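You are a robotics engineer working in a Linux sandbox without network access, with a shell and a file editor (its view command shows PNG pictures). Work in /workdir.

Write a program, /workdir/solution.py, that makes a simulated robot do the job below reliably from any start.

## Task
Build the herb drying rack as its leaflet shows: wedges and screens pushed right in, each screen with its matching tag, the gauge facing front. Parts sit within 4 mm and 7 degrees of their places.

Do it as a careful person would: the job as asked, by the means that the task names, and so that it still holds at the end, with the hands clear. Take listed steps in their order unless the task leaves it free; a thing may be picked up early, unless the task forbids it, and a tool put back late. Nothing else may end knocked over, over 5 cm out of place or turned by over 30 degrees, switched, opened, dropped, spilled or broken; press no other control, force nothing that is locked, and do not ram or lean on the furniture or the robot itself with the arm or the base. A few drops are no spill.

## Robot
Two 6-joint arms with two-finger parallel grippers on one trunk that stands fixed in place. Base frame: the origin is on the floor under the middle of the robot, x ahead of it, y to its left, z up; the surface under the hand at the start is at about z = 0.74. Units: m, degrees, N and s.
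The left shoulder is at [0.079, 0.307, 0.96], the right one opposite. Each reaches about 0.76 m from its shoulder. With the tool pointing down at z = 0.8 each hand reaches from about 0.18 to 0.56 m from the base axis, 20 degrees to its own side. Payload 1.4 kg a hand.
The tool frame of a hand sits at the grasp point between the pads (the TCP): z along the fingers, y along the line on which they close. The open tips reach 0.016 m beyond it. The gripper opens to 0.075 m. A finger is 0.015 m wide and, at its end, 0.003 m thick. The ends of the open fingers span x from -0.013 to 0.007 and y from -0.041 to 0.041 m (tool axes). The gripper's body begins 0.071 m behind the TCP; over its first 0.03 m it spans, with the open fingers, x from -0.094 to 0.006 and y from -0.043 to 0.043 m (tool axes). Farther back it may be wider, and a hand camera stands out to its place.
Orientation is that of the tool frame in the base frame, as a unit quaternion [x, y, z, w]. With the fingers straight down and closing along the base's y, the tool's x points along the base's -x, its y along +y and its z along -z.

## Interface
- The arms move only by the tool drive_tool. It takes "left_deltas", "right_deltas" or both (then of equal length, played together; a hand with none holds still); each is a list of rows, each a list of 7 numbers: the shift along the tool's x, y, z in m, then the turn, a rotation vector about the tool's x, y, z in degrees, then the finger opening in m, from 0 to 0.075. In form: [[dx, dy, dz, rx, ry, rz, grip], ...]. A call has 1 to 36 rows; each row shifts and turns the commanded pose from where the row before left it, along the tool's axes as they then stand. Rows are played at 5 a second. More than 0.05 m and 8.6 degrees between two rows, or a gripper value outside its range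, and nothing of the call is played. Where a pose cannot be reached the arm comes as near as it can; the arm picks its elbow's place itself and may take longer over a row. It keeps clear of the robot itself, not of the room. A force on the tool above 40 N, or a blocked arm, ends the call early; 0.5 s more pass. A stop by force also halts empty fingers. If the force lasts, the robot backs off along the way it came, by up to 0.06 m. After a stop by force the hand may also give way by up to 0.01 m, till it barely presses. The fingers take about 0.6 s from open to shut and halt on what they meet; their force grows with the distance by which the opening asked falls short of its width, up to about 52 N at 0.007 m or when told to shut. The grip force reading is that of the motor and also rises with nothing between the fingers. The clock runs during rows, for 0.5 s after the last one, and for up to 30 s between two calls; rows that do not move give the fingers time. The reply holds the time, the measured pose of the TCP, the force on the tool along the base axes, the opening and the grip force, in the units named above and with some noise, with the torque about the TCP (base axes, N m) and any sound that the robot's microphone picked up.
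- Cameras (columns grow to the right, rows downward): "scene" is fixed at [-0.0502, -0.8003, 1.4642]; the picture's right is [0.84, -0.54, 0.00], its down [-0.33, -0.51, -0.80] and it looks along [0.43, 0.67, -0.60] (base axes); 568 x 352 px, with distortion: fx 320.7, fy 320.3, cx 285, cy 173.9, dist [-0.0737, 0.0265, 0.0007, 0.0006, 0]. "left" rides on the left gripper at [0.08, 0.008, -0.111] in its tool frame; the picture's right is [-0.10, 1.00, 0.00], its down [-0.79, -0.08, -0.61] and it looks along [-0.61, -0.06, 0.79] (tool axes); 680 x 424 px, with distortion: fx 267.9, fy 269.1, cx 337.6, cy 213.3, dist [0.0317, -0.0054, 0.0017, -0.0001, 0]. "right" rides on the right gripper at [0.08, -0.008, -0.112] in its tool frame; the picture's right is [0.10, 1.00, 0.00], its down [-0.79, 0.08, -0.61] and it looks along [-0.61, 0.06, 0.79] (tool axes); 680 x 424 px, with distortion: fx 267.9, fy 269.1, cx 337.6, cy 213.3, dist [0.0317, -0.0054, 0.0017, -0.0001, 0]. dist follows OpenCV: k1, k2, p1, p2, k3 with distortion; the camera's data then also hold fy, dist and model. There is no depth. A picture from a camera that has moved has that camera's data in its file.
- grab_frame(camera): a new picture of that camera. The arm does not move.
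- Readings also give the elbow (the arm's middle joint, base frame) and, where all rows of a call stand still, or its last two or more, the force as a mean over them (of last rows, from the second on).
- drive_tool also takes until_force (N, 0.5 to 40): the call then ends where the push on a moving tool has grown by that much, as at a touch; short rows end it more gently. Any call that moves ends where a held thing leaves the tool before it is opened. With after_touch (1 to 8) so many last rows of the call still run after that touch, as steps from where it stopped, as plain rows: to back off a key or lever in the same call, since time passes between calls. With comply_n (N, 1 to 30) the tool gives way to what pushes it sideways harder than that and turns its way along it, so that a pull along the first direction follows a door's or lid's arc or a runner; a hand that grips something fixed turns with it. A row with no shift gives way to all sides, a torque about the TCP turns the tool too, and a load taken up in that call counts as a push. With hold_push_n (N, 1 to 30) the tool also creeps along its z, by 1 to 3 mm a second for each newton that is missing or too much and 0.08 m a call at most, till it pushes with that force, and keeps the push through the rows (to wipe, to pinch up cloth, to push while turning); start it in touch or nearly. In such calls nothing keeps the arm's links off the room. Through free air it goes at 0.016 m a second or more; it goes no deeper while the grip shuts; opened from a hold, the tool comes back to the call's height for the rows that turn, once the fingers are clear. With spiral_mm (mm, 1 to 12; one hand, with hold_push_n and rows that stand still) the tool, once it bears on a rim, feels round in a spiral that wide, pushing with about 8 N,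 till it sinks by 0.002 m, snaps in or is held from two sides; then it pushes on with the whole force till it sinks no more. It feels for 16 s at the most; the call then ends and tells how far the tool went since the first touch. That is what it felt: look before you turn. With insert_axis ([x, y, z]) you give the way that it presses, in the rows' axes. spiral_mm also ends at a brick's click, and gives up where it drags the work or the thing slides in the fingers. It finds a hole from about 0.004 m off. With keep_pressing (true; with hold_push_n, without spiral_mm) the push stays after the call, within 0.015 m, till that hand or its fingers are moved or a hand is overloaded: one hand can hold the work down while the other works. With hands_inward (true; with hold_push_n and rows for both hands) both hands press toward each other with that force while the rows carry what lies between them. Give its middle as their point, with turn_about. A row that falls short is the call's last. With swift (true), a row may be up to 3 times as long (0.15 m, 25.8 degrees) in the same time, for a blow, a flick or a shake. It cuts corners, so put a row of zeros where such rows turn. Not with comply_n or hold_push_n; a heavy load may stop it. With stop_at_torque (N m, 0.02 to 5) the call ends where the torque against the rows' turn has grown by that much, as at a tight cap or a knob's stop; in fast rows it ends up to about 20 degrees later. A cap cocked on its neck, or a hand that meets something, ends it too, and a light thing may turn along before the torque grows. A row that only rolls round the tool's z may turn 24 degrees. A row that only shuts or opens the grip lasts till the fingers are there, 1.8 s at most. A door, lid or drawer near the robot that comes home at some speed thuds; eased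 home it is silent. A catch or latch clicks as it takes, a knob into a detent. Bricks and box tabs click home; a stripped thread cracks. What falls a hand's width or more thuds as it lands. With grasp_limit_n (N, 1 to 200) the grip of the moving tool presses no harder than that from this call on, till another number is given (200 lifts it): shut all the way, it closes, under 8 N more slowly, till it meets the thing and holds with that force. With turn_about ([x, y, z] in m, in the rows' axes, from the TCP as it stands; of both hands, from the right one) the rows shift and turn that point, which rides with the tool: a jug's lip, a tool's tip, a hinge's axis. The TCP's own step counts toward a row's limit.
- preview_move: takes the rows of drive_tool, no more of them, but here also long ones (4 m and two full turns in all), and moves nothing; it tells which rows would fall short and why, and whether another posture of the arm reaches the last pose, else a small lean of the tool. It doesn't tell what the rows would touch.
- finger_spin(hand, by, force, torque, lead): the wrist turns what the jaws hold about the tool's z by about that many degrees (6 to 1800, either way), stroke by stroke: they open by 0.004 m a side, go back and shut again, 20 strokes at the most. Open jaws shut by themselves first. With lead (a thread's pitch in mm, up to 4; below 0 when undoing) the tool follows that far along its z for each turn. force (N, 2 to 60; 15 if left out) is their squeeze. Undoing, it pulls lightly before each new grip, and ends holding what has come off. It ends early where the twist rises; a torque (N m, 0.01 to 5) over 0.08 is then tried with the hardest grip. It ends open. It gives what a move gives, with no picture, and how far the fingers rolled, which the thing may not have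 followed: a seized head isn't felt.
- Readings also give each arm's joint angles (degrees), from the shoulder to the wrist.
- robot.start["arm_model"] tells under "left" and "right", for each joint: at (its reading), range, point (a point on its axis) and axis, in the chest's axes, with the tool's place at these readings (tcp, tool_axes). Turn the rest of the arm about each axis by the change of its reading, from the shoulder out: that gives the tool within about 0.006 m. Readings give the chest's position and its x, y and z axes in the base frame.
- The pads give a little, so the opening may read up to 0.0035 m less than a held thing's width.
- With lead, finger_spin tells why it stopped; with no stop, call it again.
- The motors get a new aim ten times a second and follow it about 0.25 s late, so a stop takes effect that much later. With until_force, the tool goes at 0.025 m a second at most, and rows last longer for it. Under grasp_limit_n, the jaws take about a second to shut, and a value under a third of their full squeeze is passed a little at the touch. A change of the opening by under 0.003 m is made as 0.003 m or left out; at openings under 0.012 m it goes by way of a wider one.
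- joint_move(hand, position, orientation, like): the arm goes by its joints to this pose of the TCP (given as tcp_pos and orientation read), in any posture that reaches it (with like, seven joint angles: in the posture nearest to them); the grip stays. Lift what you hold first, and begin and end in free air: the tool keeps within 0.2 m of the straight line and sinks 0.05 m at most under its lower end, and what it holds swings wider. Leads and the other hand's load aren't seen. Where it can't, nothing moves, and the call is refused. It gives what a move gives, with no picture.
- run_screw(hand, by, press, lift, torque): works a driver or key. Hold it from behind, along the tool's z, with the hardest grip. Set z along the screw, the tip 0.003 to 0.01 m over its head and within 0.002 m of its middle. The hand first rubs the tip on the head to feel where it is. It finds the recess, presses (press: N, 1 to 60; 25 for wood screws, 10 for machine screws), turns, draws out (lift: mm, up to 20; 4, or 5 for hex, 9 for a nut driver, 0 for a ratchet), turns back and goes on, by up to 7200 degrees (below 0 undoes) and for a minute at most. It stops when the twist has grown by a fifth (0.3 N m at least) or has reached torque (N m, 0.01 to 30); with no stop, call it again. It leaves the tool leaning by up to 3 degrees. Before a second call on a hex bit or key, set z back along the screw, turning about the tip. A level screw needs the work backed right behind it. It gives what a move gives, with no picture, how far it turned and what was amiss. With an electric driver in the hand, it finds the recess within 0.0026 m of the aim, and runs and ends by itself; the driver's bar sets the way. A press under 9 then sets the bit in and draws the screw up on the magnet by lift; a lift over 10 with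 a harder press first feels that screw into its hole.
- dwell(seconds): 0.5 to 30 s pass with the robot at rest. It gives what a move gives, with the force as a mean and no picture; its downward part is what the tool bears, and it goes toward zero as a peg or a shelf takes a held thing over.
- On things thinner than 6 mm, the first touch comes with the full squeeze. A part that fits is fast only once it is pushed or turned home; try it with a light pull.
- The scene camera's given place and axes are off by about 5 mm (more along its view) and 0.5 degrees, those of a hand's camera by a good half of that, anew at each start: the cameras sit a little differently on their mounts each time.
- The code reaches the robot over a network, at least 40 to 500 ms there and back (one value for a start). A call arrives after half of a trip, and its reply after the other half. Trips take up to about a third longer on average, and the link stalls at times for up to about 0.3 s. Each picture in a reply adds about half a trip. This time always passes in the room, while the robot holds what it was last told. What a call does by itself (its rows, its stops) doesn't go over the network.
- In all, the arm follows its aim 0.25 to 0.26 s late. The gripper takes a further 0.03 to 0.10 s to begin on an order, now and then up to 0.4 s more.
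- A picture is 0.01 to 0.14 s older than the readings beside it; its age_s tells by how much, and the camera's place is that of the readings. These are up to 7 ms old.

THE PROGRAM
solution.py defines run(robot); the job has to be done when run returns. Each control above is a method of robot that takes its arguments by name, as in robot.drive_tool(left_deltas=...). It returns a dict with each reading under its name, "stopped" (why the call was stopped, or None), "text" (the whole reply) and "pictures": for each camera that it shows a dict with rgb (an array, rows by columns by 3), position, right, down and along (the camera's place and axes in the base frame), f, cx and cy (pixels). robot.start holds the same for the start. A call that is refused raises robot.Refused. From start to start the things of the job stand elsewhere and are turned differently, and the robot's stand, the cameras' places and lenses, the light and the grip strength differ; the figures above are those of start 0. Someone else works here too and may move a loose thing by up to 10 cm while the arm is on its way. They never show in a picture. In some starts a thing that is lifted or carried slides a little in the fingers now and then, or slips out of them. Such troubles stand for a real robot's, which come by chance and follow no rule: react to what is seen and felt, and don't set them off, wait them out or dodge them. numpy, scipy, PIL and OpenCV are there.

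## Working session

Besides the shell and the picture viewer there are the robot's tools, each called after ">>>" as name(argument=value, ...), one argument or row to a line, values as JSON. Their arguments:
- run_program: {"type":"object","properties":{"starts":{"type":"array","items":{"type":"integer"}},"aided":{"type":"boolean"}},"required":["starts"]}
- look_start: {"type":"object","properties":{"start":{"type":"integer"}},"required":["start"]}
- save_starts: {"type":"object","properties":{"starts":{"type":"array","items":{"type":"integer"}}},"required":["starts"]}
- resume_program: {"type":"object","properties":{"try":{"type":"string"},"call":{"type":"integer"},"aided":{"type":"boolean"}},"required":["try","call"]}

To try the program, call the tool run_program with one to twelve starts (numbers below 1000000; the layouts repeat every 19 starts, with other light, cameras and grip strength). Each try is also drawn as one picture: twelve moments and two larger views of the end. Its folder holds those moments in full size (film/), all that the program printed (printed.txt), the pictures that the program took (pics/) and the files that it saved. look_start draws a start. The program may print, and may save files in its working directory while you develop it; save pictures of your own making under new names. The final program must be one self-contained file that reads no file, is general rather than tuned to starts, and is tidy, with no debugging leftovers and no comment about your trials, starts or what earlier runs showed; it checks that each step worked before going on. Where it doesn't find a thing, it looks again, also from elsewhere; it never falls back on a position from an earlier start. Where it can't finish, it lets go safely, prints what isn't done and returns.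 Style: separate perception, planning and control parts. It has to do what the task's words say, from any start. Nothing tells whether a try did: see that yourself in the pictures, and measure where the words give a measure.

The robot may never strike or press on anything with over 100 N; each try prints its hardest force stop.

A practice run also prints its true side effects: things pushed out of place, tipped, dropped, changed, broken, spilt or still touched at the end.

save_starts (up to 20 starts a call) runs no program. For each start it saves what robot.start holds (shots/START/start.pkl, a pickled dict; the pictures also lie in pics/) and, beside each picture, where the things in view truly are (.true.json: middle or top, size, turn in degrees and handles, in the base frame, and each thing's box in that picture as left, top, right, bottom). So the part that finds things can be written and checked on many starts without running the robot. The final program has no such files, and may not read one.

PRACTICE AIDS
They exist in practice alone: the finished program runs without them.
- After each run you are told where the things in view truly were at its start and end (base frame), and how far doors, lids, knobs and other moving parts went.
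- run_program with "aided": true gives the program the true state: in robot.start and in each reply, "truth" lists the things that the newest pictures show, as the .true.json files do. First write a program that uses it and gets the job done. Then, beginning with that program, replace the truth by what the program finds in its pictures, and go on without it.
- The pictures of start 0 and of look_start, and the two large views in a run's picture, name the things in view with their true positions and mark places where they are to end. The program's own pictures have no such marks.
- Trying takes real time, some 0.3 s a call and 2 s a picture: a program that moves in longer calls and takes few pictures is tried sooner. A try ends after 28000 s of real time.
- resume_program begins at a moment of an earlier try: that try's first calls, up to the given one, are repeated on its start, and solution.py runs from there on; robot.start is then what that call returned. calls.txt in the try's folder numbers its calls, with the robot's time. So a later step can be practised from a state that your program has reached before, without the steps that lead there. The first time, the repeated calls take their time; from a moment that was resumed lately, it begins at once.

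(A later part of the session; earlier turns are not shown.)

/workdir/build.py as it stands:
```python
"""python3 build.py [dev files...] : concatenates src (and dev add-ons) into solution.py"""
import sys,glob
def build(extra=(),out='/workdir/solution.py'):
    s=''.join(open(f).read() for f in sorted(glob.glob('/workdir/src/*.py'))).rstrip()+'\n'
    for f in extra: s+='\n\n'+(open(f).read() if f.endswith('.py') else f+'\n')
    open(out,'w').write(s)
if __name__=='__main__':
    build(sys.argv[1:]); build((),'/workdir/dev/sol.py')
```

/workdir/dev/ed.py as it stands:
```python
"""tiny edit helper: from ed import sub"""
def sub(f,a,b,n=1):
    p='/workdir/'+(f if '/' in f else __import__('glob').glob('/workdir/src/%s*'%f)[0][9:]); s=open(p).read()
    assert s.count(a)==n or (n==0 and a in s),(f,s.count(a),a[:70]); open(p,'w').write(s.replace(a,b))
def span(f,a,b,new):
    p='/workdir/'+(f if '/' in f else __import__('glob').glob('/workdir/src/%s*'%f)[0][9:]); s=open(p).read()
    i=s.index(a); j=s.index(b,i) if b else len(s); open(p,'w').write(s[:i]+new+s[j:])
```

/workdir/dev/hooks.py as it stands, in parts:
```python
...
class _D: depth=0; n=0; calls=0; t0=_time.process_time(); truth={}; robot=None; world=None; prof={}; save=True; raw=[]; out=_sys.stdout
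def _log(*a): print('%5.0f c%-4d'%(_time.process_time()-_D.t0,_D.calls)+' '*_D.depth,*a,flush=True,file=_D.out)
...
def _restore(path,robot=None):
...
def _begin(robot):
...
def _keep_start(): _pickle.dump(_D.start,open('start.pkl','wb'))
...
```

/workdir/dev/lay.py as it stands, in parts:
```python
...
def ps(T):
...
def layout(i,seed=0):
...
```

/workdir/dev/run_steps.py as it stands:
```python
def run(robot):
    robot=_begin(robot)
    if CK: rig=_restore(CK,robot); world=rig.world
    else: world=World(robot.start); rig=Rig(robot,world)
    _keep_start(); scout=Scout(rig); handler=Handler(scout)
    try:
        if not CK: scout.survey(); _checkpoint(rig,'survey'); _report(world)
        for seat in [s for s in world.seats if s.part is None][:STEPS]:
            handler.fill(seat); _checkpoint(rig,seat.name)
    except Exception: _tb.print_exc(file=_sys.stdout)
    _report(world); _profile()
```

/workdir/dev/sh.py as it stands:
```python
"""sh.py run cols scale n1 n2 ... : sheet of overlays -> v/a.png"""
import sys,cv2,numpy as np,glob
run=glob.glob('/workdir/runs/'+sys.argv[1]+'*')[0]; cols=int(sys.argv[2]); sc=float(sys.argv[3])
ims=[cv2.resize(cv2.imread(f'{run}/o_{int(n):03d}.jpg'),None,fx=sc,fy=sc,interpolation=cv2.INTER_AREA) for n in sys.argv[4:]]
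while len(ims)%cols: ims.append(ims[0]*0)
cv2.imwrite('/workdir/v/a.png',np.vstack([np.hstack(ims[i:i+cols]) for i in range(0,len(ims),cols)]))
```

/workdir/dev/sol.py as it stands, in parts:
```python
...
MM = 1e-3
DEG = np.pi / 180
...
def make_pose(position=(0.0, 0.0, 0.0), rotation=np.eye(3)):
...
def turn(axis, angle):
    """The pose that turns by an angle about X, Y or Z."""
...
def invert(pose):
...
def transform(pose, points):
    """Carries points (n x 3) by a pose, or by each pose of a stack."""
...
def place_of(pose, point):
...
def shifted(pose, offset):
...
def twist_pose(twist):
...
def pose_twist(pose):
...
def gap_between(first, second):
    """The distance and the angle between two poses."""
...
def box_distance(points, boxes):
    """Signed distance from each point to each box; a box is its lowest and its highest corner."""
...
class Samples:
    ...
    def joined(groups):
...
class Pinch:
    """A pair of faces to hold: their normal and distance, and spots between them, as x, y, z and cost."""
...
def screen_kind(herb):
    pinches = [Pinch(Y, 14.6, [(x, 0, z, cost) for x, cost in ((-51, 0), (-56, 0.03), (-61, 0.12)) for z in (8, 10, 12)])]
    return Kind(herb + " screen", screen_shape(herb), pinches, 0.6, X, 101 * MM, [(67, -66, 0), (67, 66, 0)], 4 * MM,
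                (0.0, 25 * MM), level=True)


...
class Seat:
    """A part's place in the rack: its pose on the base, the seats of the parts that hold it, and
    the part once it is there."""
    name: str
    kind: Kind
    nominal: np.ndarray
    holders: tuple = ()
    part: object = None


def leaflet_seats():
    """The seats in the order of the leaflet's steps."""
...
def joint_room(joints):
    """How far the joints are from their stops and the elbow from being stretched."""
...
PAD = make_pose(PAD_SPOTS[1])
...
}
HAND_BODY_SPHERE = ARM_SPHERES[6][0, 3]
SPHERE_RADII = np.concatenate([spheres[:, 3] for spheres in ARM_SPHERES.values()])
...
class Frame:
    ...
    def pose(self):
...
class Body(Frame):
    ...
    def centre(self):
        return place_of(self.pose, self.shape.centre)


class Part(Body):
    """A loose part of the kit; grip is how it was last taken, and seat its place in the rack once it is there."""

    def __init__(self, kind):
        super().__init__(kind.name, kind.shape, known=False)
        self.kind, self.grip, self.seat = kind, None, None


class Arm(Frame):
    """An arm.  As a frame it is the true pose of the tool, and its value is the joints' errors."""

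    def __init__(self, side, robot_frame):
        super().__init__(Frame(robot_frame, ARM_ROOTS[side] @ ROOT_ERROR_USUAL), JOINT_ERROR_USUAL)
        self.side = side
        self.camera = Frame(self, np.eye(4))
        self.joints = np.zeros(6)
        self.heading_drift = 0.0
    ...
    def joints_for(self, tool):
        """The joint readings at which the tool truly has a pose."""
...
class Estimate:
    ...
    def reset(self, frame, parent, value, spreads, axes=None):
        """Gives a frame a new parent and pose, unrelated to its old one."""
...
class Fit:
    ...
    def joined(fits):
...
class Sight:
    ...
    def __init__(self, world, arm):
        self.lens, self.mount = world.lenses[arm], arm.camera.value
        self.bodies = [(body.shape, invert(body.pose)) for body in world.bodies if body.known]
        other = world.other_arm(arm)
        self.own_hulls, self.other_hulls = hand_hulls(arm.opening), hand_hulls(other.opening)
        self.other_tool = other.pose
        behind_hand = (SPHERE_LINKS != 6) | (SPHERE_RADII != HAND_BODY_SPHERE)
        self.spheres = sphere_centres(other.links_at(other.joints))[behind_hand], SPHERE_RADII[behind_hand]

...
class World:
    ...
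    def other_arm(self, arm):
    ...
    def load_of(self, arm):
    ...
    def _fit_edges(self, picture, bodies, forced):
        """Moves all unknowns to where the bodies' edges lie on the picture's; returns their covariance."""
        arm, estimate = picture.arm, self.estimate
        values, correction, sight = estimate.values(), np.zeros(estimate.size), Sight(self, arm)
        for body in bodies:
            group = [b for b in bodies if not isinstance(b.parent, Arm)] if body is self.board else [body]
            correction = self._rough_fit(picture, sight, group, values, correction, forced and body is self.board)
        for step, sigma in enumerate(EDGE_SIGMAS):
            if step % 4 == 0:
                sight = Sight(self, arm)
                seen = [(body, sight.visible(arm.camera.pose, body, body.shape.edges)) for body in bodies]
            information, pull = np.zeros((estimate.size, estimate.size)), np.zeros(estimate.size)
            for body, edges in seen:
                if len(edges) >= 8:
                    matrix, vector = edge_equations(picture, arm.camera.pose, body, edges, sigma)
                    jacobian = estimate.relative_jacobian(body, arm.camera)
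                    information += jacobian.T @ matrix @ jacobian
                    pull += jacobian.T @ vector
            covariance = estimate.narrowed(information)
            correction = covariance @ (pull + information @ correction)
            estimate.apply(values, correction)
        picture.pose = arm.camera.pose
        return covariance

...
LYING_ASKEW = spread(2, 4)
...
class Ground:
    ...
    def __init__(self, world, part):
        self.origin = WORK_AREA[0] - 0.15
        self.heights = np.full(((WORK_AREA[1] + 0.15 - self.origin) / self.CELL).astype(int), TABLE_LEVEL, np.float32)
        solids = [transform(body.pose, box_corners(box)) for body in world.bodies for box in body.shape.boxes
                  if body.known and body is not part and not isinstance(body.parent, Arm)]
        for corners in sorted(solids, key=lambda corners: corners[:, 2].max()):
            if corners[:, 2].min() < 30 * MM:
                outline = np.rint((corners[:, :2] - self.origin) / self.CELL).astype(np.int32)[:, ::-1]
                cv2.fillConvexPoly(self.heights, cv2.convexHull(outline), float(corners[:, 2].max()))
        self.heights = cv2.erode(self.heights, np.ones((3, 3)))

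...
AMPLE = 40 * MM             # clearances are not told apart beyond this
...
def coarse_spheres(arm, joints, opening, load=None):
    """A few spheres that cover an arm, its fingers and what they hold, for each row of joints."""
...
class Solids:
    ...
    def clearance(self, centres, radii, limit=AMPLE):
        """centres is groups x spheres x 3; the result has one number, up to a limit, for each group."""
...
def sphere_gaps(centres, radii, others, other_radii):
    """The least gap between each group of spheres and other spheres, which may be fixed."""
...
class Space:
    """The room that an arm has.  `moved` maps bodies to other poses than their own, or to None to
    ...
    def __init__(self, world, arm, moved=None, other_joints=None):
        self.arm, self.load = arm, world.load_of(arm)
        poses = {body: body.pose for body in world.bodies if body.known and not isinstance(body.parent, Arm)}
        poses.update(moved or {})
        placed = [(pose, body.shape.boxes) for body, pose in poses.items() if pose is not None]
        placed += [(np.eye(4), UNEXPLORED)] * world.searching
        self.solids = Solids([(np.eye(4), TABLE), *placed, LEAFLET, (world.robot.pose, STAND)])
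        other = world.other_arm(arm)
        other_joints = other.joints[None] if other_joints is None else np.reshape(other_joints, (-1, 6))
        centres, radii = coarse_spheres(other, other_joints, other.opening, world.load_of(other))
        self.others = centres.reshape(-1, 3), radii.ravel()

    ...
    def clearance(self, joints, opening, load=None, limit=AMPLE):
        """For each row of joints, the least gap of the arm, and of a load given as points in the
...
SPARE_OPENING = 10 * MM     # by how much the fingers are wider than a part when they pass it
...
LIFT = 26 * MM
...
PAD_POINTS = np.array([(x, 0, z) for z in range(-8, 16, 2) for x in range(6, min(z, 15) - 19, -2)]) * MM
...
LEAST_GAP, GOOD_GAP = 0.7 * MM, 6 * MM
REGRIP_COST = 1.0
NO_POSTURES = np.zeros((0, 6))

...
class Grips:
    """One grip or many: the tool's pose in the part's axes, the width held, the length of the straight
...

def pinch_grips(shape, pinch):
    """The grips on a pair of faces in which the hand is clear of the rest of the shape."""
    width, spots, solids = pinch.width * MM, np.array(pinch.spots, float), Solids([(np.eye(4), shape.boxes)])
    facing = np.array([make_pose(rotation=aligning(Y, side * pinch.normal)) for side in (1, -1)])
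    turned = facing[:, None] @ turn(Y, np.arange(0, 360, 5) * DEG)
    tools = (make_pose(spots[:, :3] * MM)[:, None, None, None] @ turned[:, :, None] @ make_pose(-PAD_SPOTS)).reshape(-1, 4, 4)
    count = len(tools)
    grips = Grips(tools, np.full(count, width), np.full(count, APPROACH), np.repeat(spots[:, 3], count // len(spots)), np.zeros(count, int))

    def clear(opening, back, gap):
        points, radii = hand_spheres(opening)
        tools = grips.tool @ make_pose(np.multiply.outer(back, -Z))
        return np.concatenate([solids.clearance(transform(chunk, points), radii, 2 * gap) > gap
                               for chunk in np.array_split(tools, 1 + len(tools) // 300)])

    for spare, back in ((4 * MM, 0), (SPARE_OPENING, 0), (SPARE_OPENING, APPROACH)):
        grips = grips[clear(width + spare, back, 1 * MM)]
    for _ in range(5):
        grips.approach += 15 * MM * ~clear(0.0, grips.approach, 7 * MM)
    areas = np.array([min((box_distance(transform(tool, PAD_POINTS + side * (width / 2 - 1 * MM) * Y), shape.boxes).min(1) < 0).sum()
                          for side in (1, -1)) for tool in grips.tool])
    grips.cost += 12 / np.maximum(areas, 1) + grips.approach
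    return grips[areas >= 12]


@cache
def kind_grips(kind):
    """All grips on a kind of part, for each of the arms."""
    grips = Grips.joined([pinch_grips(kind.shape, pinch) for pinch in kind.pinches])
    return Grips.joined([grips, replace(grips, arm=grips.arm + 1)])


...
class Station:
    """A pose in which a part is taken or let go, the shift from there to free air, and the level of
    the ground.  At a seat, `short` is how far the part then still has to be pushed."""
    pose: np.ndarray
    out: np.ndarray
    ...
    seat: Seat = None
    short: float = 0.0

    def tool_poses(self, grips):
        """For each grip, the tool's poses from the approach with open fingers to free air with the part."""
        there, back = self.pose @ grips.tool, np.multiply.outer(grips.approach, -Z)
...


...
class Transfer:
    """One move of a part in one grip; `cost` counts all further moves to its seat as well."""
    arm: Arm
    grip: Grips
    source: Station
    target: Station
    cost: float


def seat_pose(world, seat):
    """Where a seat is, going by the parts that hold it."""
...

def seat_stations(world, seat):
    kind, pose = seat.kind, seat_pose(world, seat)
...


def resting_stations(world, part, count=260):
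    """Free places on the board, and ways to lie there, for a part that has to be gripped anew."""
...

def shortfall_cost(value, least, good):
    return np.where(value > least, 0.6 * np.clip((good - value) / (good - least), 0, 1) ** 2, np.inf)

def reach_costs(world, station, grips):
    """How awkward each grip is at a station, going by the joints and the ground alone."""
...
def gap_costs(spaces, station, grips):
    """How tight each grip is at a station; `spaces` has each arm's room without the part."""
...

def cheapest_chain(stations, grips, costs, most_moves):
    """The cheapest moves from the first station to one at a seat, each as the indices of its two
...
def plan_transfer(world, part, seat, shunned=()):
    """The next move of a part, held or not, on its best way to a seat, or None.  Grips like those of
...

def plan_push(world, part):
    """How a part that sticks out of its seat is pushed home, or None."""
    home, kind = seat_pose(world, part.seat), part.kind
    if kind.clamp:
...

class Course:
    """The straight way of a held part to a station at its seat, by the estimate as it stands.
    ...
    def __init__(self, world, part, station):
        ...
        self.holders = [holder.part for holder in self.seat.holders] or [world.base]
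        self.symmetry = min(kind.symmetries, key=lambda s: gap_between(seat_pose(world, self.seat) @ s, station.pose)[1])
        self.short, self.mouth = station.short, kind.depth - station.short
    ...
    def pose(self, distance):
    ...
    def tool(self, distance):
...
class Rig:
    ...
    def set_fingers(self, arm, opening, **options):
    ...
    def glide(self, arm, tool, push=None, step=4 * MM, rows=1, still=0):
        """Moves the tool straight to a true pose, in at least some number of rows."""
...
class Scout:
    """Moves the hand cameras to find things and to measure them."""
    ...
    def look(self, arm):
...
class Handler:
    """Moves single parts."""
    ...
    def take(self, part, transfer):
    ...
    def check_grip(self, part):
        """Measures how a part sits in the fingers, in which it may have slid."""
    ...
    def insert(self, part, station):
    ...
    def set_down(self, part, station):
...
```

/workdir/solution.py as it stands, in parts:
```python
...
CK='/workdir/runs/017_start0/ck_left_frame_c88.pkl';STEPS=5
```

```bash
cd /workdir; ./lg 019; python3 dev/sh.py 019_start0 2 0.8 31 32
```

```text
c88 fill [top bar]
c88 plan top bar r48 c0.81 (68.9 -329.8 18.3|0.1 -50.2 0.0) > (73.0 18.6 223.0|90.7 -50.1 -0.8) short 0
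c88 take top bar
c91 pic 31 right OK worb 0.62/0.7/559 sidf 0.98/0.5/1069 topb 1.12/0.9/1127 nets 0.98/0.8/602 chas 0.62/0.2/1805
c95 settle err [ 0.2 -0.4 0.1] f [-0.9, 0.2, 0.3] 
c96 width 47.4 force 52
c97 settle err [-0.6 0. -2.6] f [0.0, 0.2, -1.5] 
c97 check_grip top bar
c98 pic 32 right OK worb 0.89/0.6/616 topb 1.16/0.9/982 nets 0.27/0.2/139 chas 0.69/0.3/1571 gaug 0.88/0.6/563
c98 in hand moved [16.5 -0.8 16.8 -0.3 -0.3 -0.2]
c98 insert top bar
c98 park left
c99 STOPPED stopped in row 1 (right hand): the held thing left the tool; the commanded pose is now the measured one
c99 !! Setback the left arm was stopped: stopped in row 1 (right hand): the held thing left the tool; the commanded pose is now the measured one
c99 board (454.2 -121.7 752.1|-4.7 0.0 0.0)
c99 {'plan_path': (2, 0), 'picture': (2, 0), 'fuse': (2, 2), 'check_grip': (1, 1), 'take': (1, 3), 'park': (1, 1), 'insert': (1, 1), 'fill': (1, 9)}
```

View /workdir/v/a.png

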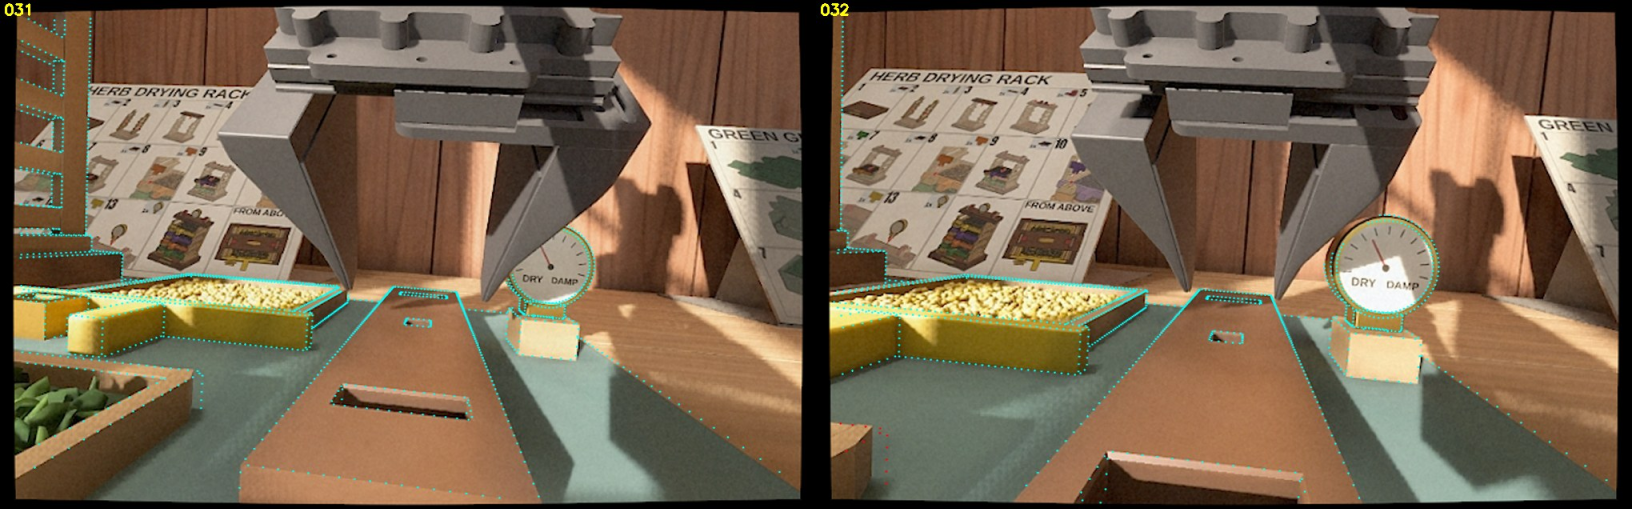

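```bash
cd /workdir; ./lg 015 | grep -A8 "fill .top" ; cat > dev/run_exp6.py <<'E'
def run(robot):
    robot=_begin(robot); rig=_restore(CK,robot); world=rig.world; _keep_start(); scout=Scout(rig); handler=Handler(scout)
    seat=world.seats[2]; part=world.parts[2]
    try:
        for i in range(4):
            t=plan_transfer(world,part,seat); arm=t.arm
            handler.take(part,t); p0=t.source.pose
            robot.dwell(seconds=2); _log('width',_D.reply['right_grip_width'])
            if _D.reply['right_grip_width']>0.04:
                rig.glide(arm,shifted(arm.pose,30*MM*Z)); handler.check_grip(part)
                handler.set_down(part,Station(p0,LIFT*Z))
            else:
                world.estimate.reset(part,None,p0,LYING_ASKEW)
                try: rig.set_fingers(arm,0.06)
                except Setback: pass
                scout.look(arm)
    except Exception: _log(_tb.format_exc()[-600:])
E
sed -i 's/except Exception: _tb.print_exc(file=_sys.stdout)/except Setback: pass\n    except Exception: _log(_tb.format_exc()[-1500:]); print("CRASH")/' dev/run_steps.py
python3 build.py dev/hooks.py dev/traces.py dev/run_exp6.py "CK='/workdir/runs/017_start0/ck_left_frame_c88.pkl'"
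```

```text
c95 fill [top bar]
c95 plan top bar r48 c4.80 (43.6 -329.9 20.9|0.2 -30.2 -0.2) > (-144.6 -416.1 104.4|-146.8 60.0 -0.0) short 0
c95 take top bar
c98 pic 31 right OK worb 0.92/0.7/517 sidf 0.94/0.6/654 topb 1.18/0.8/955 nets 1.05/0.6/699 chas 0.79/0.3/1665
c100 settle err [-0.2 0.3 0.2] f [-1.4, -0.1, 0.5] 
c101 width 47.4 force 52
c103 settle err [ 1. -0.9 1. ] f [1.6, -0.9, -0.7] 
c103 check_grip top bar
c104 pic 32 right OK worb 0.88/0.5/515 topb 1.25/0.8/985 nets 0.97/0.7/498 chas 0.82/0.3/1872
```

>>> resume_program(
  try="017_start0",
  call=88,
  aided=true,
)

```text
start 0: the program ran to its end; ended at 428 s after 104 calls; force stops 0; side effects: none; picture: runs/020_start0/film.png
truly, at the start (base frame, m): side frame middle [0.575, 0.26, 0.872], turned -95.0 degrees; side frame middle [0.57, 0.208, 0.872], turned 85.0 degrees; top bar middle [0.474, -0.455, 0.76], turned -5.0 degrees; wedge key middle [0.4, -0.573, 0.752], turned 117.0 degrees; wedge key middle [0.257, -0.479, 0.764], turned 27.0 degrees; humidity gauge middle [0.498, -0.523, 0.788], turned -95.0 degrees; nettle screen middle [0.357, -0.32, 0.76], turned -95.0 degrees; nettle tag middle [0.366, 0.22, 0.771], turned -95.0 degrees; calendula screen middle [0.551, 0.075, 0.76], turned -95.0 degrees; calendula tag middle [0.371, 0.282, 0.771], turned -95.0 degrees; lavender screen middle [0.392, 0.089, 0.76], turned -95.0 degrees; lavender tag middle [0.435, 0.214, 0.771], turned -95.0 degrees; chamomile screen middle [0.516, -0.334, 0.76], turned -95.0 degrees; chamomile tag middle [0.441, 0.276, 0.771], turned -95.0 degrees; teal work board middle [0.452, -0.122, 0.757], turned -95.0 degrees; rack base middle [0.527, -0.129, 0.765], turned -95.0 degrees
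truly, at the end (base frame, m): side frame middle [0.533, -0.059, 0.876], turned -95.0 degrees; side frame middle [0.52, -0.198, 0.876], turned 85.0 degrees; top bar middle [0.472, -0.451, 0.76], turned -4.0 degrees; wedge key middle [0.4, -0.573, 0.752], turned 117.0 degrees; wedge key middle [0.257, -0.479, 0.764], turned 27.0 degrees; humidity gauge middle [0.498, -0.523, 0.788], turned -95.0 degrees; nettle screen middle [0.357, -0.32, 0.76], turned -95.0 degrees; calendula screen middle [0.551, 0.075, 0.76], turned -95.0 degrees; lavender screen middle [0.392, 0.089, 0.76], turned -95.0 degrees; chamomile screen middle [0.516, -0.334, 0.76], turned -95.0 degrees; rack base middle [0.527, -0.129, 0.765], turned -95.0 degrees; teal work board middle [0.452, -0.122, 0.757], turned -95.0 degrees; herb drying rack leaflet middle [0.76, -0.136, 0.873], turned -98.0 degrees; wrapped soap middle [0.48, -0.788, 0.749], turned -11.0 degrees
```

```bash
cd /workdir; ./lg 020 | grep "width\|moved\|plan\|!!\|TEXT\|rror\|STOP"
```

```text
c88 plan top bar r48 c0.81 (68.9 -329.8 18.3|0.1 -50.2 0.0) > (73.0 18.6 223.0|90.7 -50.1 -0.8) short 0
c94 width 47.4 force 52
c98 width 0.0474
c116 plan top bar r48 c0.80 (68.1 -329.1 18.4|0.3 -50.3 -0.1) > (72.9 18.9 222.8|90.7 -50.0 -0.8) short 0
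c122 width 47.4 force 52
c126 width 0.0474
c143 plan top bar r48 c0.83 (67.6 -328.4 18.3|0.8 -50.2 -0.5) > (72.9 18.9 222.7|90.7 -50.0 -0.7) short 0
c149 width 47.4 force 52
c153 width 0.0474
c171 plan top bar r48 c0.84 (66.7 -326.8 18.3|1.2 -50.2 -0.6) > (72.9 19.0 222.7|90.7 -50.0 -0.7) short 0
c177 width 47.1 force 52
c181 width 0.0471
```

```bash
cd /workdir/dev; export OMP_NUM_THREADS=1 OPENBLAS_NUM_THREADS=1; python3 - <<'E'
from ed import *
sub('52','REGRIP_COST = 1.0\n','''REGRIP_COST, HANDOVER_COST, CLASH_COST = 1.0, 1.6, 100.0
HANDS_APART = 20 * MM
FIRM_HOLD, WEAK_HOLD = 12, 4        # pad points on a part
''')
sub('52','''def pinch_grips(shape, pinch):''','''def pad_cover(shape, tool, width):
    """How many pad points of the finger with fewer lie on a shape."""
    return min((box_distance(transform(tool, PAD_POINTS + side * (width / 2 - 1.5 * MM) * Y), shape.boxes).min(1) < 0).sum()
               for side in (1, -1))


def pinch_grips(shape, pinch):''')
span('52',"    areas = np.array([min((box_distance","@cache\ndef kind_grips",'''    covers = np.array([pad_cover(shape, tool, width) for tool in grips.tool])
    grips.cost += FIRM_HOLD / np.maximum(covers, 1) + grips.approach
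    return grips[covers >= FIRM_HOLD]


def present_grip(part):
    """A held part's grip as it has turned out, and how many pad points it has on the part."""
    grip = part.grip
    in_plane = pose_twist(invert(grip.tool @ PAD) @ invert(part.value) @ PAD) * (1, 0, 1, 0, 1, 0)
    cover = pad_cover(part.shape, grip.tool @ PAD @ twist_pose(in_plane) @ invert(PAD), grip.width)
    return replace(grip, tool=invert(part.value), cost=FIRM_HOLD / max(cover, 1)), cover


''')
sub('52','''    the ground.  At a seat, `short` is how far the part then still has to be pushed."""''','''    the ground.  At a seat, `short` is how far the part then still has to be pushed; in the air, it
    goes from hand to hand."""''')
sub('52',"    short: float = 0.0\n\n    def tool_poses","    short: float = 0.0\n    in_air: bool = False\n\n    def tool_poses")
sub('52','''    """One move of a part in one grip; `cost` counts all further moves to its seat as well."""''','''    """One move of a part in one grip; `cost` counts the onward moves to its seat as well."""''')
sub('52',"    target: Station\n    cost: float\n","    target: Station\n    cost: float\n    onward: object = None\n")
sub('52','def shortfall_cost(','''def handover_stations(world, part, solids, count=200):
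    """Poses in free air, between the arms, for a part to change hands in."""
    rng, shape = world.rng, part.shape
    turns = turn(Z, rng.uniform(-np.pi, np.pi, 3 * count))
    if not (part.kind.level and part.pose[2, 2] > 0.7):
        turns = turns @ turn(X, np.arccos(rng.uniform(-1, 1, 3 * count))) @ turns[::-1]
    places = rng.uniform((0.3, -0.12, 0.88), (0.5, 0.12, 1.1), (3 * count, 3))
    poses = world.robot.pose @ make_pose(places) @ turns @ make_pose(-shape.centre)
    free = solids.clearance(transform(poses, shape.probes), np.zeros(len(shape.probes))) > 0.9 * AMPLE
    return [Station(pose, 0 * Z, HANDOVER_COST, in_air=True) for pose in poses[free][:count]]


def shortfall_cost(''')
span('52',"def cheapest_chain","def plan_push",'''def workable(world, part, station):
    """Whether a held part can be brought to a station as it sits in the fingers."""
    arm, (grip, cover) = part.parent, present_grip(part)
    joints, space = arm.joints_for(station.tool_poses(grip)), Space(world, arm, {part: None}, NO_POSTURES)
    gap = min(space.clearance(joints[:3], grip.width + SPARE_OPENING / 2).min(), space.clearance(joints[3:], grip.width).min())
    return gap > -1 * MM and joint_room(joints).min() > 0 and (cover >= WEAK_HOLD or station.seat is None)


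def hand_clashes(grips):
    """For each pair of grips, a prohibitive cost unless two hands can have them at once."""
    centres, radii = transform(grips.tool, HAND_LUMPS[:, :3]), HAND_LUMPS[:, 3]
    gaps = np.array([sphere_gaps(centres, radii, own, radii) for own in centres])
    return CLASH_COST * ((gaps < HANDS_APART) | (grips.arm[:, None] == grips.arm))


class Chains:
    """The ways of moving a part from the first of some stations to one at a seat, with changes of grip
    at the others.  costs has a row for each station and a column for each grip; clearances are added to
    it only as far as they come to matter."""

    def __init__(self, world, part, stations, grips):
        self.world, self.stations, self.grips = world, stations, grips
        self.spaces = [Space(world, arm, {part: None}, NO_POSTURES) for arm in world.arms]
        self.costs = np.array([reach_costs(world, station, grips) for station in stations])
        self.checked, self.clashes = np.zeros(self.costs.shape, bool), None

    def check(self, station, columns):
        fresh = columns[np.isfinite(self.costs[station, columns]) & ~self.checked[station, columns]]
        self.costs[station, fresh] += gap_costs(self.spaces, self.stations[station], self.grips[fresh])
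        self.checked[station, fresh] = True

    def widen(self, stations):
        """Adds stations for changing grip, and keeps only a varied choice of the grips."""
        rng = self.world.rng
        chosen = set(rng.choice(len(self.grips), 250))
        for station, costs in enumerate(self.costs):
            some = np.argsort(costs + self.grips.cost + rng.exponential(2, len(costs)))[:400 // len(self.costs) + 250]
            self.check(station, some)
            chosen.update(some[np.isfinite(costs[some])][:120])
        chosen = sorted(chosen)
        self.grips, self.stations = self.grips[chosen], self.stations + stations
        self.costs = np.vstack([self.costs[:, chosen], *(reach_costs(self.world, station, self.grips) for station in stations)])
        self.checked, self.clashes = np.pad(self.checked[:, chosen], ((0, len(stations)), (0, 0))), hand_clashes(self.grips)

    def _changes(self, arrived):
        """From the costs of arriving at each station with each grip: for each grip, the least cost of
        going on with it, and the station and the former grip for that."""
        columns = np.arange(len(self.grips))
        former, totals = np.zeros(arrived.shape, int), np.full(arrived.shape, np.inf)
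        for row, station in enumerate(self.stations):
            givers = np.flatnonzero(arrived[row] < CLASH_COST)
            if row and station.seat is None and len(givers):
                options = arrived[row, givers, None] + (self.clashes[givers] if station.in_air else 0)
                former[row], totals[row] = givers[options.argmin(0)], options.min(0) + self.costs[row]
        rows = totals.argmin(0)
        return totals[rows, columns] + self.grips.cost, (rows, former[rows, columns])

    def _cheapest(self, most_moves):
        """The cheapest moves, each as the indices of its two stations and its grip, and their cost."""
        extra, ends = np.array([[s.cost] for s in self.stations]), np.array([[s.seat is not None] for s in self.stations])
        holding, layers, chain, cost = self.costs[0] + self.grips.cost, [], [], CLASH_COST
        while True:
            arrived = holding + self.costs + extra
            target, grip = np.unravel_index(np.where(ends, arrived, np.inf).argmin(), arrived.shape)
            if arrived[target, grip] < cost:
                chain, cost = [], arrived[target, grip]
                for sources, former in reversed(layers):
                    chain.insert(0, (sources[grip], target, grip))
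                    target, grip = sources[grip], former[grip]
                chain.insert(0, (0, target, grip))
            if len(layers) + 1 == most_moves:
                return chain, cost
            holding, layer = self._changes(arrived)
            layers.append(layer)

    def _arms_clash(self, station, pair):
        spheres = []
        for grip in (self.grips[column] for column in pair):
            arm = self.world.arms[grip.arm]
            centres, radii = coarse_spheres(arm, arm.joints_for(station.tool_poses(grip)[:3]), grip.width + SPARE_OPENING)
            spheres += [centres.reshape(-1, 3), radii.ravel()]
        return sphere_gaps(*spheres) < HANDS_APART

    def _confirm(self, chain):
        """Checks what is still unchecked of a chain and of some like it; returns whether nothing was."""
        confirmed = True
        for source, target, grip in chain:
            pair = [source, target]
            for station in pair if not self.checked[pair, grip].all() else ():
                totals = np.where(self.checked[pair].all(0), np.inf, self.costs[pair].sum(0) + self.grips.cost)
                self.check(station, np.union1d(np.argsort(totals)[:24], grip))
                confirmed = False
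        for (_, station, giver), (_, _, taker) in zip(chain, chain[1:]):
            if self.stations[station].in_air and self._arms_clash(self.stations[station], (giver, taker)):
                self.clashes[giver, taker], confirmed = CLASH_COST, False
                self.costs[station] += 0.02
        return confirmed

    def best(self, most_moves, worst=CLASH_COST):
        """The first transfer of the best chain, or None if there is none below some cost."""
        for _ in range(150):
            chain, cost = self._cheapest(most_moves)
            if cost >= worst:
                break
            if self._confirm(chain):
                transfer = None
                for source, target, column in reversed(chain):
                    grip = self.grips[column]
                    transfer = Transfer(self.world.arms[grip.arm], grip, self.stations[source], self.stations[target], cost, transfer)
                return transfer
        return None


def shunning(grips, failed):
    """The grips, with those made dearer that are like some that have failed."""
    likeness = sum((gap_between(grip.tool, grips.tool)[1] < 12 * DEG) & (grips.arm == grip.arm) for grip in failed)
    return replace(grips, cost=grips.cost + 0.25 * likeness)


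def plan_transfer(world, part, seat):
    """The next move of a part, held or not, on its best way to a seat, or None."""
    grips = shunning(kind_grips(part.kind), seat.failed_grips)
    if part.held:
        grips = Grips.joined([replace(present_grip(part)[0], cost=np.float64(0))[None], grips])
    chains = Chains(world, part, [Station(part.pose, LIFT * Z), *seat_stations(world, seat)], grips)
    if part.held:
        chains.costs[0], chains.checked[:, 0] = np.inf, True
        chains.costs[:, 0] = [0.0] + [0.0 if workable(world, part, station) else np.inf for station in chains.stations[1:]]
    direct = chains.best(1)
    if direct is not None and direct.cost < REGRIP_COST + 0.7:
        return direct
    chains.widen(resting_stations(world, part) + handover_stations(world, part, chains.spaces[0].solids))
    return chains.best(3, direct.cost if direct else CLASH_COST) or direct


''')
span('52',"    home, kind = seat_pose(world, part.seat), part.kind","class Course",'''    seat, home = part.seat, seat_pose(world, part.seat) @ nearest_symmetry(world, part.seat, part.pose)
    start = home if part.kind.clamp else part.pose
    stations = [Station(start, 0 * Z), Station(home, (start - home)[:3, 3], seat=seat)]
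    return Chains(world, part, stations, shunning(kind_grips(part.kind.clamp or part.kind), seat.failed_grips)).best(1)


''')
sub('52',"def seat_stations(",'''def nearest_symmetry(world, seat, pose):
    return min(seat.kind.symmetries, key=lambda symmetry: gap_between(seat_pose(world, seat) @ symmetry, pose)[1])


def seat_stations(''')
sub('52',"min(kind.symmetries, key=lambda s: gap_between(seat_pose(world, self.seat) @ s, station.pose)[1])","nearest_symmetry(world, self.seat, station.pose)")
sub('30',"HAND_BODY_SPHERE =","""HAND_LUMPS = np.array([[0, 0, 4, 20], [-8, 0, -20, 34], [-10, 0, -65, 46], [-65, 0, -70, 46], [-44, 0, -125, 36],
                       [-44, 0, -170, 40], [30, 0, -121, 18], [82, 0, -121, 27]]) * MM
HAND_BODY_SPHERE =""")
sub('25','''its pose on the base, the seats of the parts that hold it, and
    the part once it is there."""''','''its pose on the base, the seats of the parts that hold it, the part
    once it is there, whether that was seen to be right, and the grips that came to nothing."""''')
sub('25',"    part: object = None\n","    part: object = None\n    done: bool = False\n    failed_grips: tuple = ()\n")
sub('25',"for z in (8, 10, 12)])]\n","""for z in (8, 10, 12)]),
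               Pinch(Y, 26, [(-50, 44, 10, 0.5)]), Pinch(X, 6, [(-37, side * 73, 10, 0.7) for side in (1, -1)])]
""")
span('40','    """A loose part of the kit; grip','class Arm(Frame)','''    """A loose part of the kit.  grip is how it was last taken, seat its place in the rack once it is
    there, and lost_at where it was last if it has gone missing."""

    def __init__(self, kind):
        super().__init__(kind.name, kind.shape, known=False)
        self.kind, self.grip, self.seat, self.lost_at = kind, None, None, None


''')
sub('40',"        return place_of(self.pose, self.shape.centre)\n","        return place_of(self.pose, self.shape.centre)\n\n    @property\n    def held(self):\n        return isinstance(self.parent, Arm)\n")
sub('44',"not isinstance(b.parent, Arm)","not b.held"); sub('46',"not isinstance(body.parent, Arm)","not body.held")
sub('50',"""        poses = {body: body.pose for body in world.bodies if body.known and not isinstance(body.parent, Arm)}
""","""        other = world.other_arm(arm)
        other_load = None if other_joints is None else world.load_of(other)
        poses = {body: body.pose for body in world.bodies if body.known and body not in (self.load, other_load)}
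""")
sub('50',"        other = world.other_arm(arm)\n        other_joints =","        other_joints =")
sub('50',"other.opening, world.load_of(other))","other.opening, other_load)")
E
cat g1.py lay.py; cd ..; python3 build.py
```

```text
from lay import *
for i in map(int,sys.argv[2:]):
    w=layout(i,int(sys.argv[1])); print('==',i,BO[i])
    for seat in w.seats:
        t0=time.time(); out=[]
        cands=[p for p in w.parts if p.kind is seat.kind and p.seat is None]
        plans=[(plan_transfer(w,p,seat),p) for p in cands]; plans=[x for x in plans if x[0]]
        tr,p=min(plans,key=lambda x:x[0].cost) if plans else (None,cands[0])
        for _ in range(4):
            if tr is None: out.append('NONE'); break
            out.append('%s%d c%.2f %s>%s%s'%(tr.arm.side[0],tr.grip.width/MM,tr.cost,ps(tr.source.pose@tr.grip.tool@turn(Y,np.pi)).split('|')[1][:-1],ps(tr.target.pose@tr.grip.tool@turn(Y,np.pi)).split('|')[1][:-1],' short' if tr.target.short else ''))
            if tr.target.seat: break
            p.value=tr.target.pose; out.append('down'+ps(p.value)); tr=plan_transfer(w,p,seat)
        p.value=seat_pose(w,seat); p.seat=seat; seat.part=p
        if len(sys.argv)==3 or len(out)>1 or tr is None or tr.cost>0.9: print('  %-17s %.1fs'%(seat.name,time.time()-t0),' | '.join(out),flush=True)
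"""true layouts as worlds"""
import json,pickle,time,sys,numpy as np
import sol as S; from sol import *
BO=[(0.452,-0.122,-5),(0.406,-0.108,0),(0.435,-0.058,5),(0.495,-0.036,0),(0.472,0.011,-2),(0.509,-0.094,-2),(0.437,-0.032,0),(0.428,-0.138,-1),(0.481,-0.069,-5),(0.481,-0.048,-6),(0.405,0.048,2),(0.452,-0.074,3),(0.381,-0.126,-5),(0.473,-0.136,-4),(0.445,0.069,1),(0.402,-0.023,0),(0.399,-0.049,6),(0.484,-0.04,-7),(0.414,0,-6)]
def ps(T):
    e=Rotation.from_matrix(T[:3,:3]).as_euler('ZYX',degrees=True); return '(%.0f %.0f %.0f|%.0f %.0f %.0f)'%(*(T[:3,3]/MM),*e)
def layout(i,seed=0):
    rng=np.random.default_rng(seed); w=World(pickle.load(open(f'/workdir/shots/{i}/start.pkl','rb'))); w.rng=rng
    B=make_pose([BO[i][0],BO[i][1],0.752])@turn(Z,BO[i][2]*DEG); w.robot.value=invert(B); w.searching=False
    if seed:
        for a in w.arms: a.value=a.value+JOINT_ERROR_SPREAD*rng.normal(size=24)
    T={}
    for c in ['scene','left','right']:
        for t in json.load(open(f'/workdir/shots/{i}/pics/000_{c}.true.json'))['things']: T[(t['name'],tuple(t['centre']))]=t
    T=list(T.values()); used={}
    for p in w.parts:
        k=used[p.name]=used.get(p.name,-1)+1; p.known=True
        ts=[t for t in T if p.name in t['name']]
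        if 'frame' in p.name or 'tag' in p.name: p.value=HOLDER_POSES[p.name][k]; continue
        if k>=len(ts):
            print('missing',i,p.name); p.value=shift_mm(*{'wedge':(-50,-330,0),'calendula screen':(82,205,0),'lavender screen':(-78,205,0),'chamomile screen':(82,-205,0)}[p.name]); continue
        t=ts[k]; yaw=(t['yaw']+90-BO[i][2])*DEG; R=turn(Z,yaw+(np.pi/2 if p.name in('top bar','wedge') and 0 else 0))
        if p.name=='top bar': R=turn(Z,yaw)
        if p.name=='wedge': R=turn(Z,yaw-np.pi/2)@turn(X,t['tilt']*DEG)
        if p.name=='gauge' and t['tilt']: R=R@turn(X,t['tilt']*DEG)
        c=place_of(invert(B),np.array(t['centre'])); p.value=make_pose(c)@R@make_pose(-p.shape.centre)
        if not(p.name=='gauge' and abs(t['centre'][2]-0.788)<0.001): p.value=Ground(w,p).dropped(p.shape.probes,p.value[None])[0]
    return w
```

```bash
cd /workdir/dev; export OMP_NUM_THREADS=1 OPENBLAS_NUM_THREADS=1; cat > g1.py <<'E'
from lay import *
def show(tr):
    out=[]
    while tr:
        out.append('%s%d %s>%s%s'%(tr.arm.side[0],tr.grip.width/MM,ps(tr.source.pose@tr.grip.tool@turn(Y,np.pi)).split('|')[1][:-1],ps(tr.target.pose@tr.grip.tool@turn(Y,np.pi)).split('|')[1][:-1],' short' if tr.target.short else ''))
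        if not tr.target.seat: out.append('AIR' if tr.target.in_air else 'down z%.0f'%tr.target.pose[2,2])
        tr=tr.onward
    return ' | '.join(out)
if __name__=='__main__':
  for i in map(int,sys.argv[2:]):
    w=layout(i,int(sys.argv[1]))
    for seat in w.seats:
        t0=time.time()
        cands=[p for p in w.parts if p.kind is seat.kind and p.seat is None]
        plans=[(plan_transfer(w,p,seat),p) for p in cands]; plans=[x for x in plans if x[0]]
        tr,p=min(plans,key=lambda x:x[0].cost) if plans else (None,cands[0])
        p.value=seat_pose(w,seat); p.seat=seat; seat.part=p
        if len(sys.argv)==3 or tr is None or tr.onward or tr.cost>1.7: print('%2d %-14s %.0fs'%(i,seat.name[:14],time.time()-t0),'NONE' if tr is None else 'c%.1f '%tr.cost+show(tr),flush=True)
E
(python3 g1.py 1 0 1 2 3 4 5 6 7 8 9 > ../v/ga.txt 2>&1 &  python3 g1.py 1 10 11 12 13 14 15 16 17 18 > ../v/gb.txt 2>&1; wait); cat ../v/ga.txt ../v/gb.txt | grep -v missing
```

```text
 0 right wedge    7s c2.4 r14 -58 -5 0>-19 -5 0 | down z1 | r13 -109 -25 -0>-0 -25 -0 short
 0 nettle tag     3s c3.7 l4 -90 -5 0>-46 -5 0 | down z1 | r36 44 -55 -0>-0 -55 -0
 0 calendula tag  3s c3.7 l4 90 15 -0>-165 15 -0 | down z1 | r36 105 -55 0>-0 -55 -0
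 1 nettle tag     3s c3.8 l4 -90 -10 0>-9 -10 0 | down z1 | r36 81 -55 0>-0 -55 -0
 1 calendula tag  3s c3.7 l4 -90 -0 0>-0 0 0 | down z1 | r36 90 -55 -0>-0 -55 -0
 2 top bar        12s c2.3 r48 0 -20 -0>-50 -20 0 | down z1 | l48 -50 -50 0>-90 -50 0
 2 right wedge    8s c2.4 r14 1 10 0>-104 10 0 | down z1 | r13 -14 -40 -0>-0 -40 -0 short
 2 left wedge     3s c2.2 r14 -134 -5 0>-55 -5 0 | down z1 | l14 -55 -50 -0>-90 -50 0 short
 2 nettle tag     3s c3.7 l4 90 30 0>-177 30 -0 | down z1 | r36 93 -55 0>-0 -55 -0
 2 calendula tag  3s c3.7 l4 90 15 -0>-178 15 -0 | down z1 | r36 92 -50 -0>-0 -50 -0
 3 top bar        8s c2.6 r48 0 -20 -0>37 -20 -0 | AIR | l16 177 0 90>-130 0 90
 3 nettle tag     3s c1.8 l36 -0 -55 -0>-0 -55 -0
 4 top bar        10s c2.6 r48 10 20 0>-83 20 0 | AIR | l16 -98 0 90>-105 0 90
 4 left wedge     1s c1.8 r13 -80 -15 0>-180 -75 -180 short
 4 nettle tag     3s c3.7 l4 -90 30 -0>-135 30 0 | down z1 | l36 -45 -55 0>-0 -55 -0
 5 top bar        8s c2.6 r48 0 -20 -0>49 -20 0 | AIR | l16 -171 0 90>-130 0 90
 6 nettle tag     3s c3.7 l4 -90 -0 0>-8 -0 0 | down z1 | r36 82 -55 -0>-0 -55 -0
 6 calendula tag  3s c3.7 l4 -90 5 0>-48 5 0 | down z1 | l36 42 -50 -0>-0 -50 -0
 7 left wedge     3s c2.3 r13 -62 -25 0>43 -25 -0 | down z1 | r14 -47 -45 0>90 -45 -0
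 7 nettle tag     3s c3.9 l4 -90 -20 0>-9 -20 0 | down z1 | r36 81 -55 0>-0 -55 -0
 7 calendula tag  3s c3.7 l4 -90 -0 0>-0 0 0 | down z1 | r36 90 -55 -0>-0 -55 -0
 7 gauge          3s c2.6 r14 -12 8 0>-17 -55 0 | down z1 | r44 73 -60 0>-0 -60 0
 8 top bar        11s c2.6 r48 0 -20 -0>52 -20 0 | AIR | l16 -168 0 90>-130 0 90
 8 right wedge    8s c2.5 r14 -45 -5 0>41 -5 0 | down z1 | r13 -49 -40 -0>-0 -40 -0 short
 8 left wedge     2s c3.2 r13 5 -25 0>37 -25 0 | down z0 | l13 -143 35 0>0 -55 0 short
10 left wedge     2s c2.3 r14 82 25 0>-91 25 0 | down z1 | l14 -91 -45 0>-90 -45 0 short
10 nettle tag     3s c3.7 l4 90 -0 0>-39 -0 -0 | down z1 | l36 -129 -55 0>-0 -55 -0
10 calendula tag  3s c3.7 l4 -90 5 0>-32 5 0 | down z1 | r36 58 -55 0>-0 -55 -0
10 chamomile scre 8s c2.0 r14 -1 -15 0>-104 -15 0 | down z1 | r14 76 -20 0>-0 -20 0
11 top bar        11s c2.3 r48 0 -5 -0>119 -5 0 | down z1 | l48 -61 -55 -0>-90 -55 0
11 left wedge     2s c3.3 r13 -89 -10 0>28 -10 0 | down z0 | r13 -152 35 0>0 -55 0 short
11 nettle tag     3s c3.7 l4 -90 30 -0>-164 30 0 | down z1 | l36 -74 -55 -0>-0 -55 -0
11 calendula tag  3s c3.7 l4 90 15 -0>-164 15 -0 | down z1 | r36 106 -55 -0>-0 -55 -0
12 nettle screen  10s c2.0 r14 -0 5 -0>67 5 0 | down z1 | r14 67 -25 0>-0 -25 0
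12 nettle tag     3s c4.5 r4 90 -20 0>-27 -20 -0 | down z1 | l36 -117 -55 0>-0 -55 -0
12 calendula tag  2s c3.7 l4 -90 25 -0>-150 25 0 | down z1 | l36 -60 -50 -0>-0 -50 -0
13 top bar        12s c2.4 r48 -99 5 0>-78 5 0 | AIR | l16 92 -0 -90>80 -0 -90
13 left wedge     3s c2.5 r14 84 -10 0>6 -10 0 | down z1 | r13 96 -40 0>0 -40 0 short
14 top bar        15s c2.2 r48 -84 30 -0>-70 30 -0 | AIR | l48 -70 -65 0>-90 -65 0
14 left wedge     3s c2.4 r14 96 25 0>-33 25 0 | down z1 | l13 -123 -30 0>0 -30 0 short
14 nettle tag     3s c3.7 l4 -90 30 -0>-164 30 0 | down z1 | l36 -74 -55 -0>-0 -55 -0
15 nettle tag     3s c3.7 l4 90 20 0>-161 20 -0 | down z1 | r36 109 -55 0>-0 -55 -0
15 calendula tag  3s c3.7 l4 -90 30 -0>-152 30 0 | down z1 | l36 -62 -55 0>-0 -55 -0
16 nettle tag     3s c3.7 l4 -90 -5 0>-8 -5 0 | down z1 | r36 82 -55 -0>-0 -55 -0
16 calendula tag  3s c3.7 l4 -90 15 0>-48 15 0 | down z1 | l36 42 -50 -0>-0 -50 -0
17 left wedge     2s c2.6 r14 26 -25 -0>-19 -25 0 | down z1 | r13 71 -55 0>0 -55 0 short
17 calendula scre 6s c3.5 l6 -5 -35 0>-42 -35 0 | down z1 | r14 48 -50 -0>-0 -50 -0
18 left wedge     4s c2.2 r14 -52 -5 -0>-119 -5 0 | down z1 | r14 61 -45 -0>90 -45 -0
18 nettle tag     3s c3.7 l4 -90 10 0>-123 10 0 | down z1 | l36 -33 -55 -0>-0 -55 -0
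18 calendula tag  4s c3.7 l4 -90 10 0>22 10 0 | down z1 | r36 112 -55 0>-0 -55 -0
```

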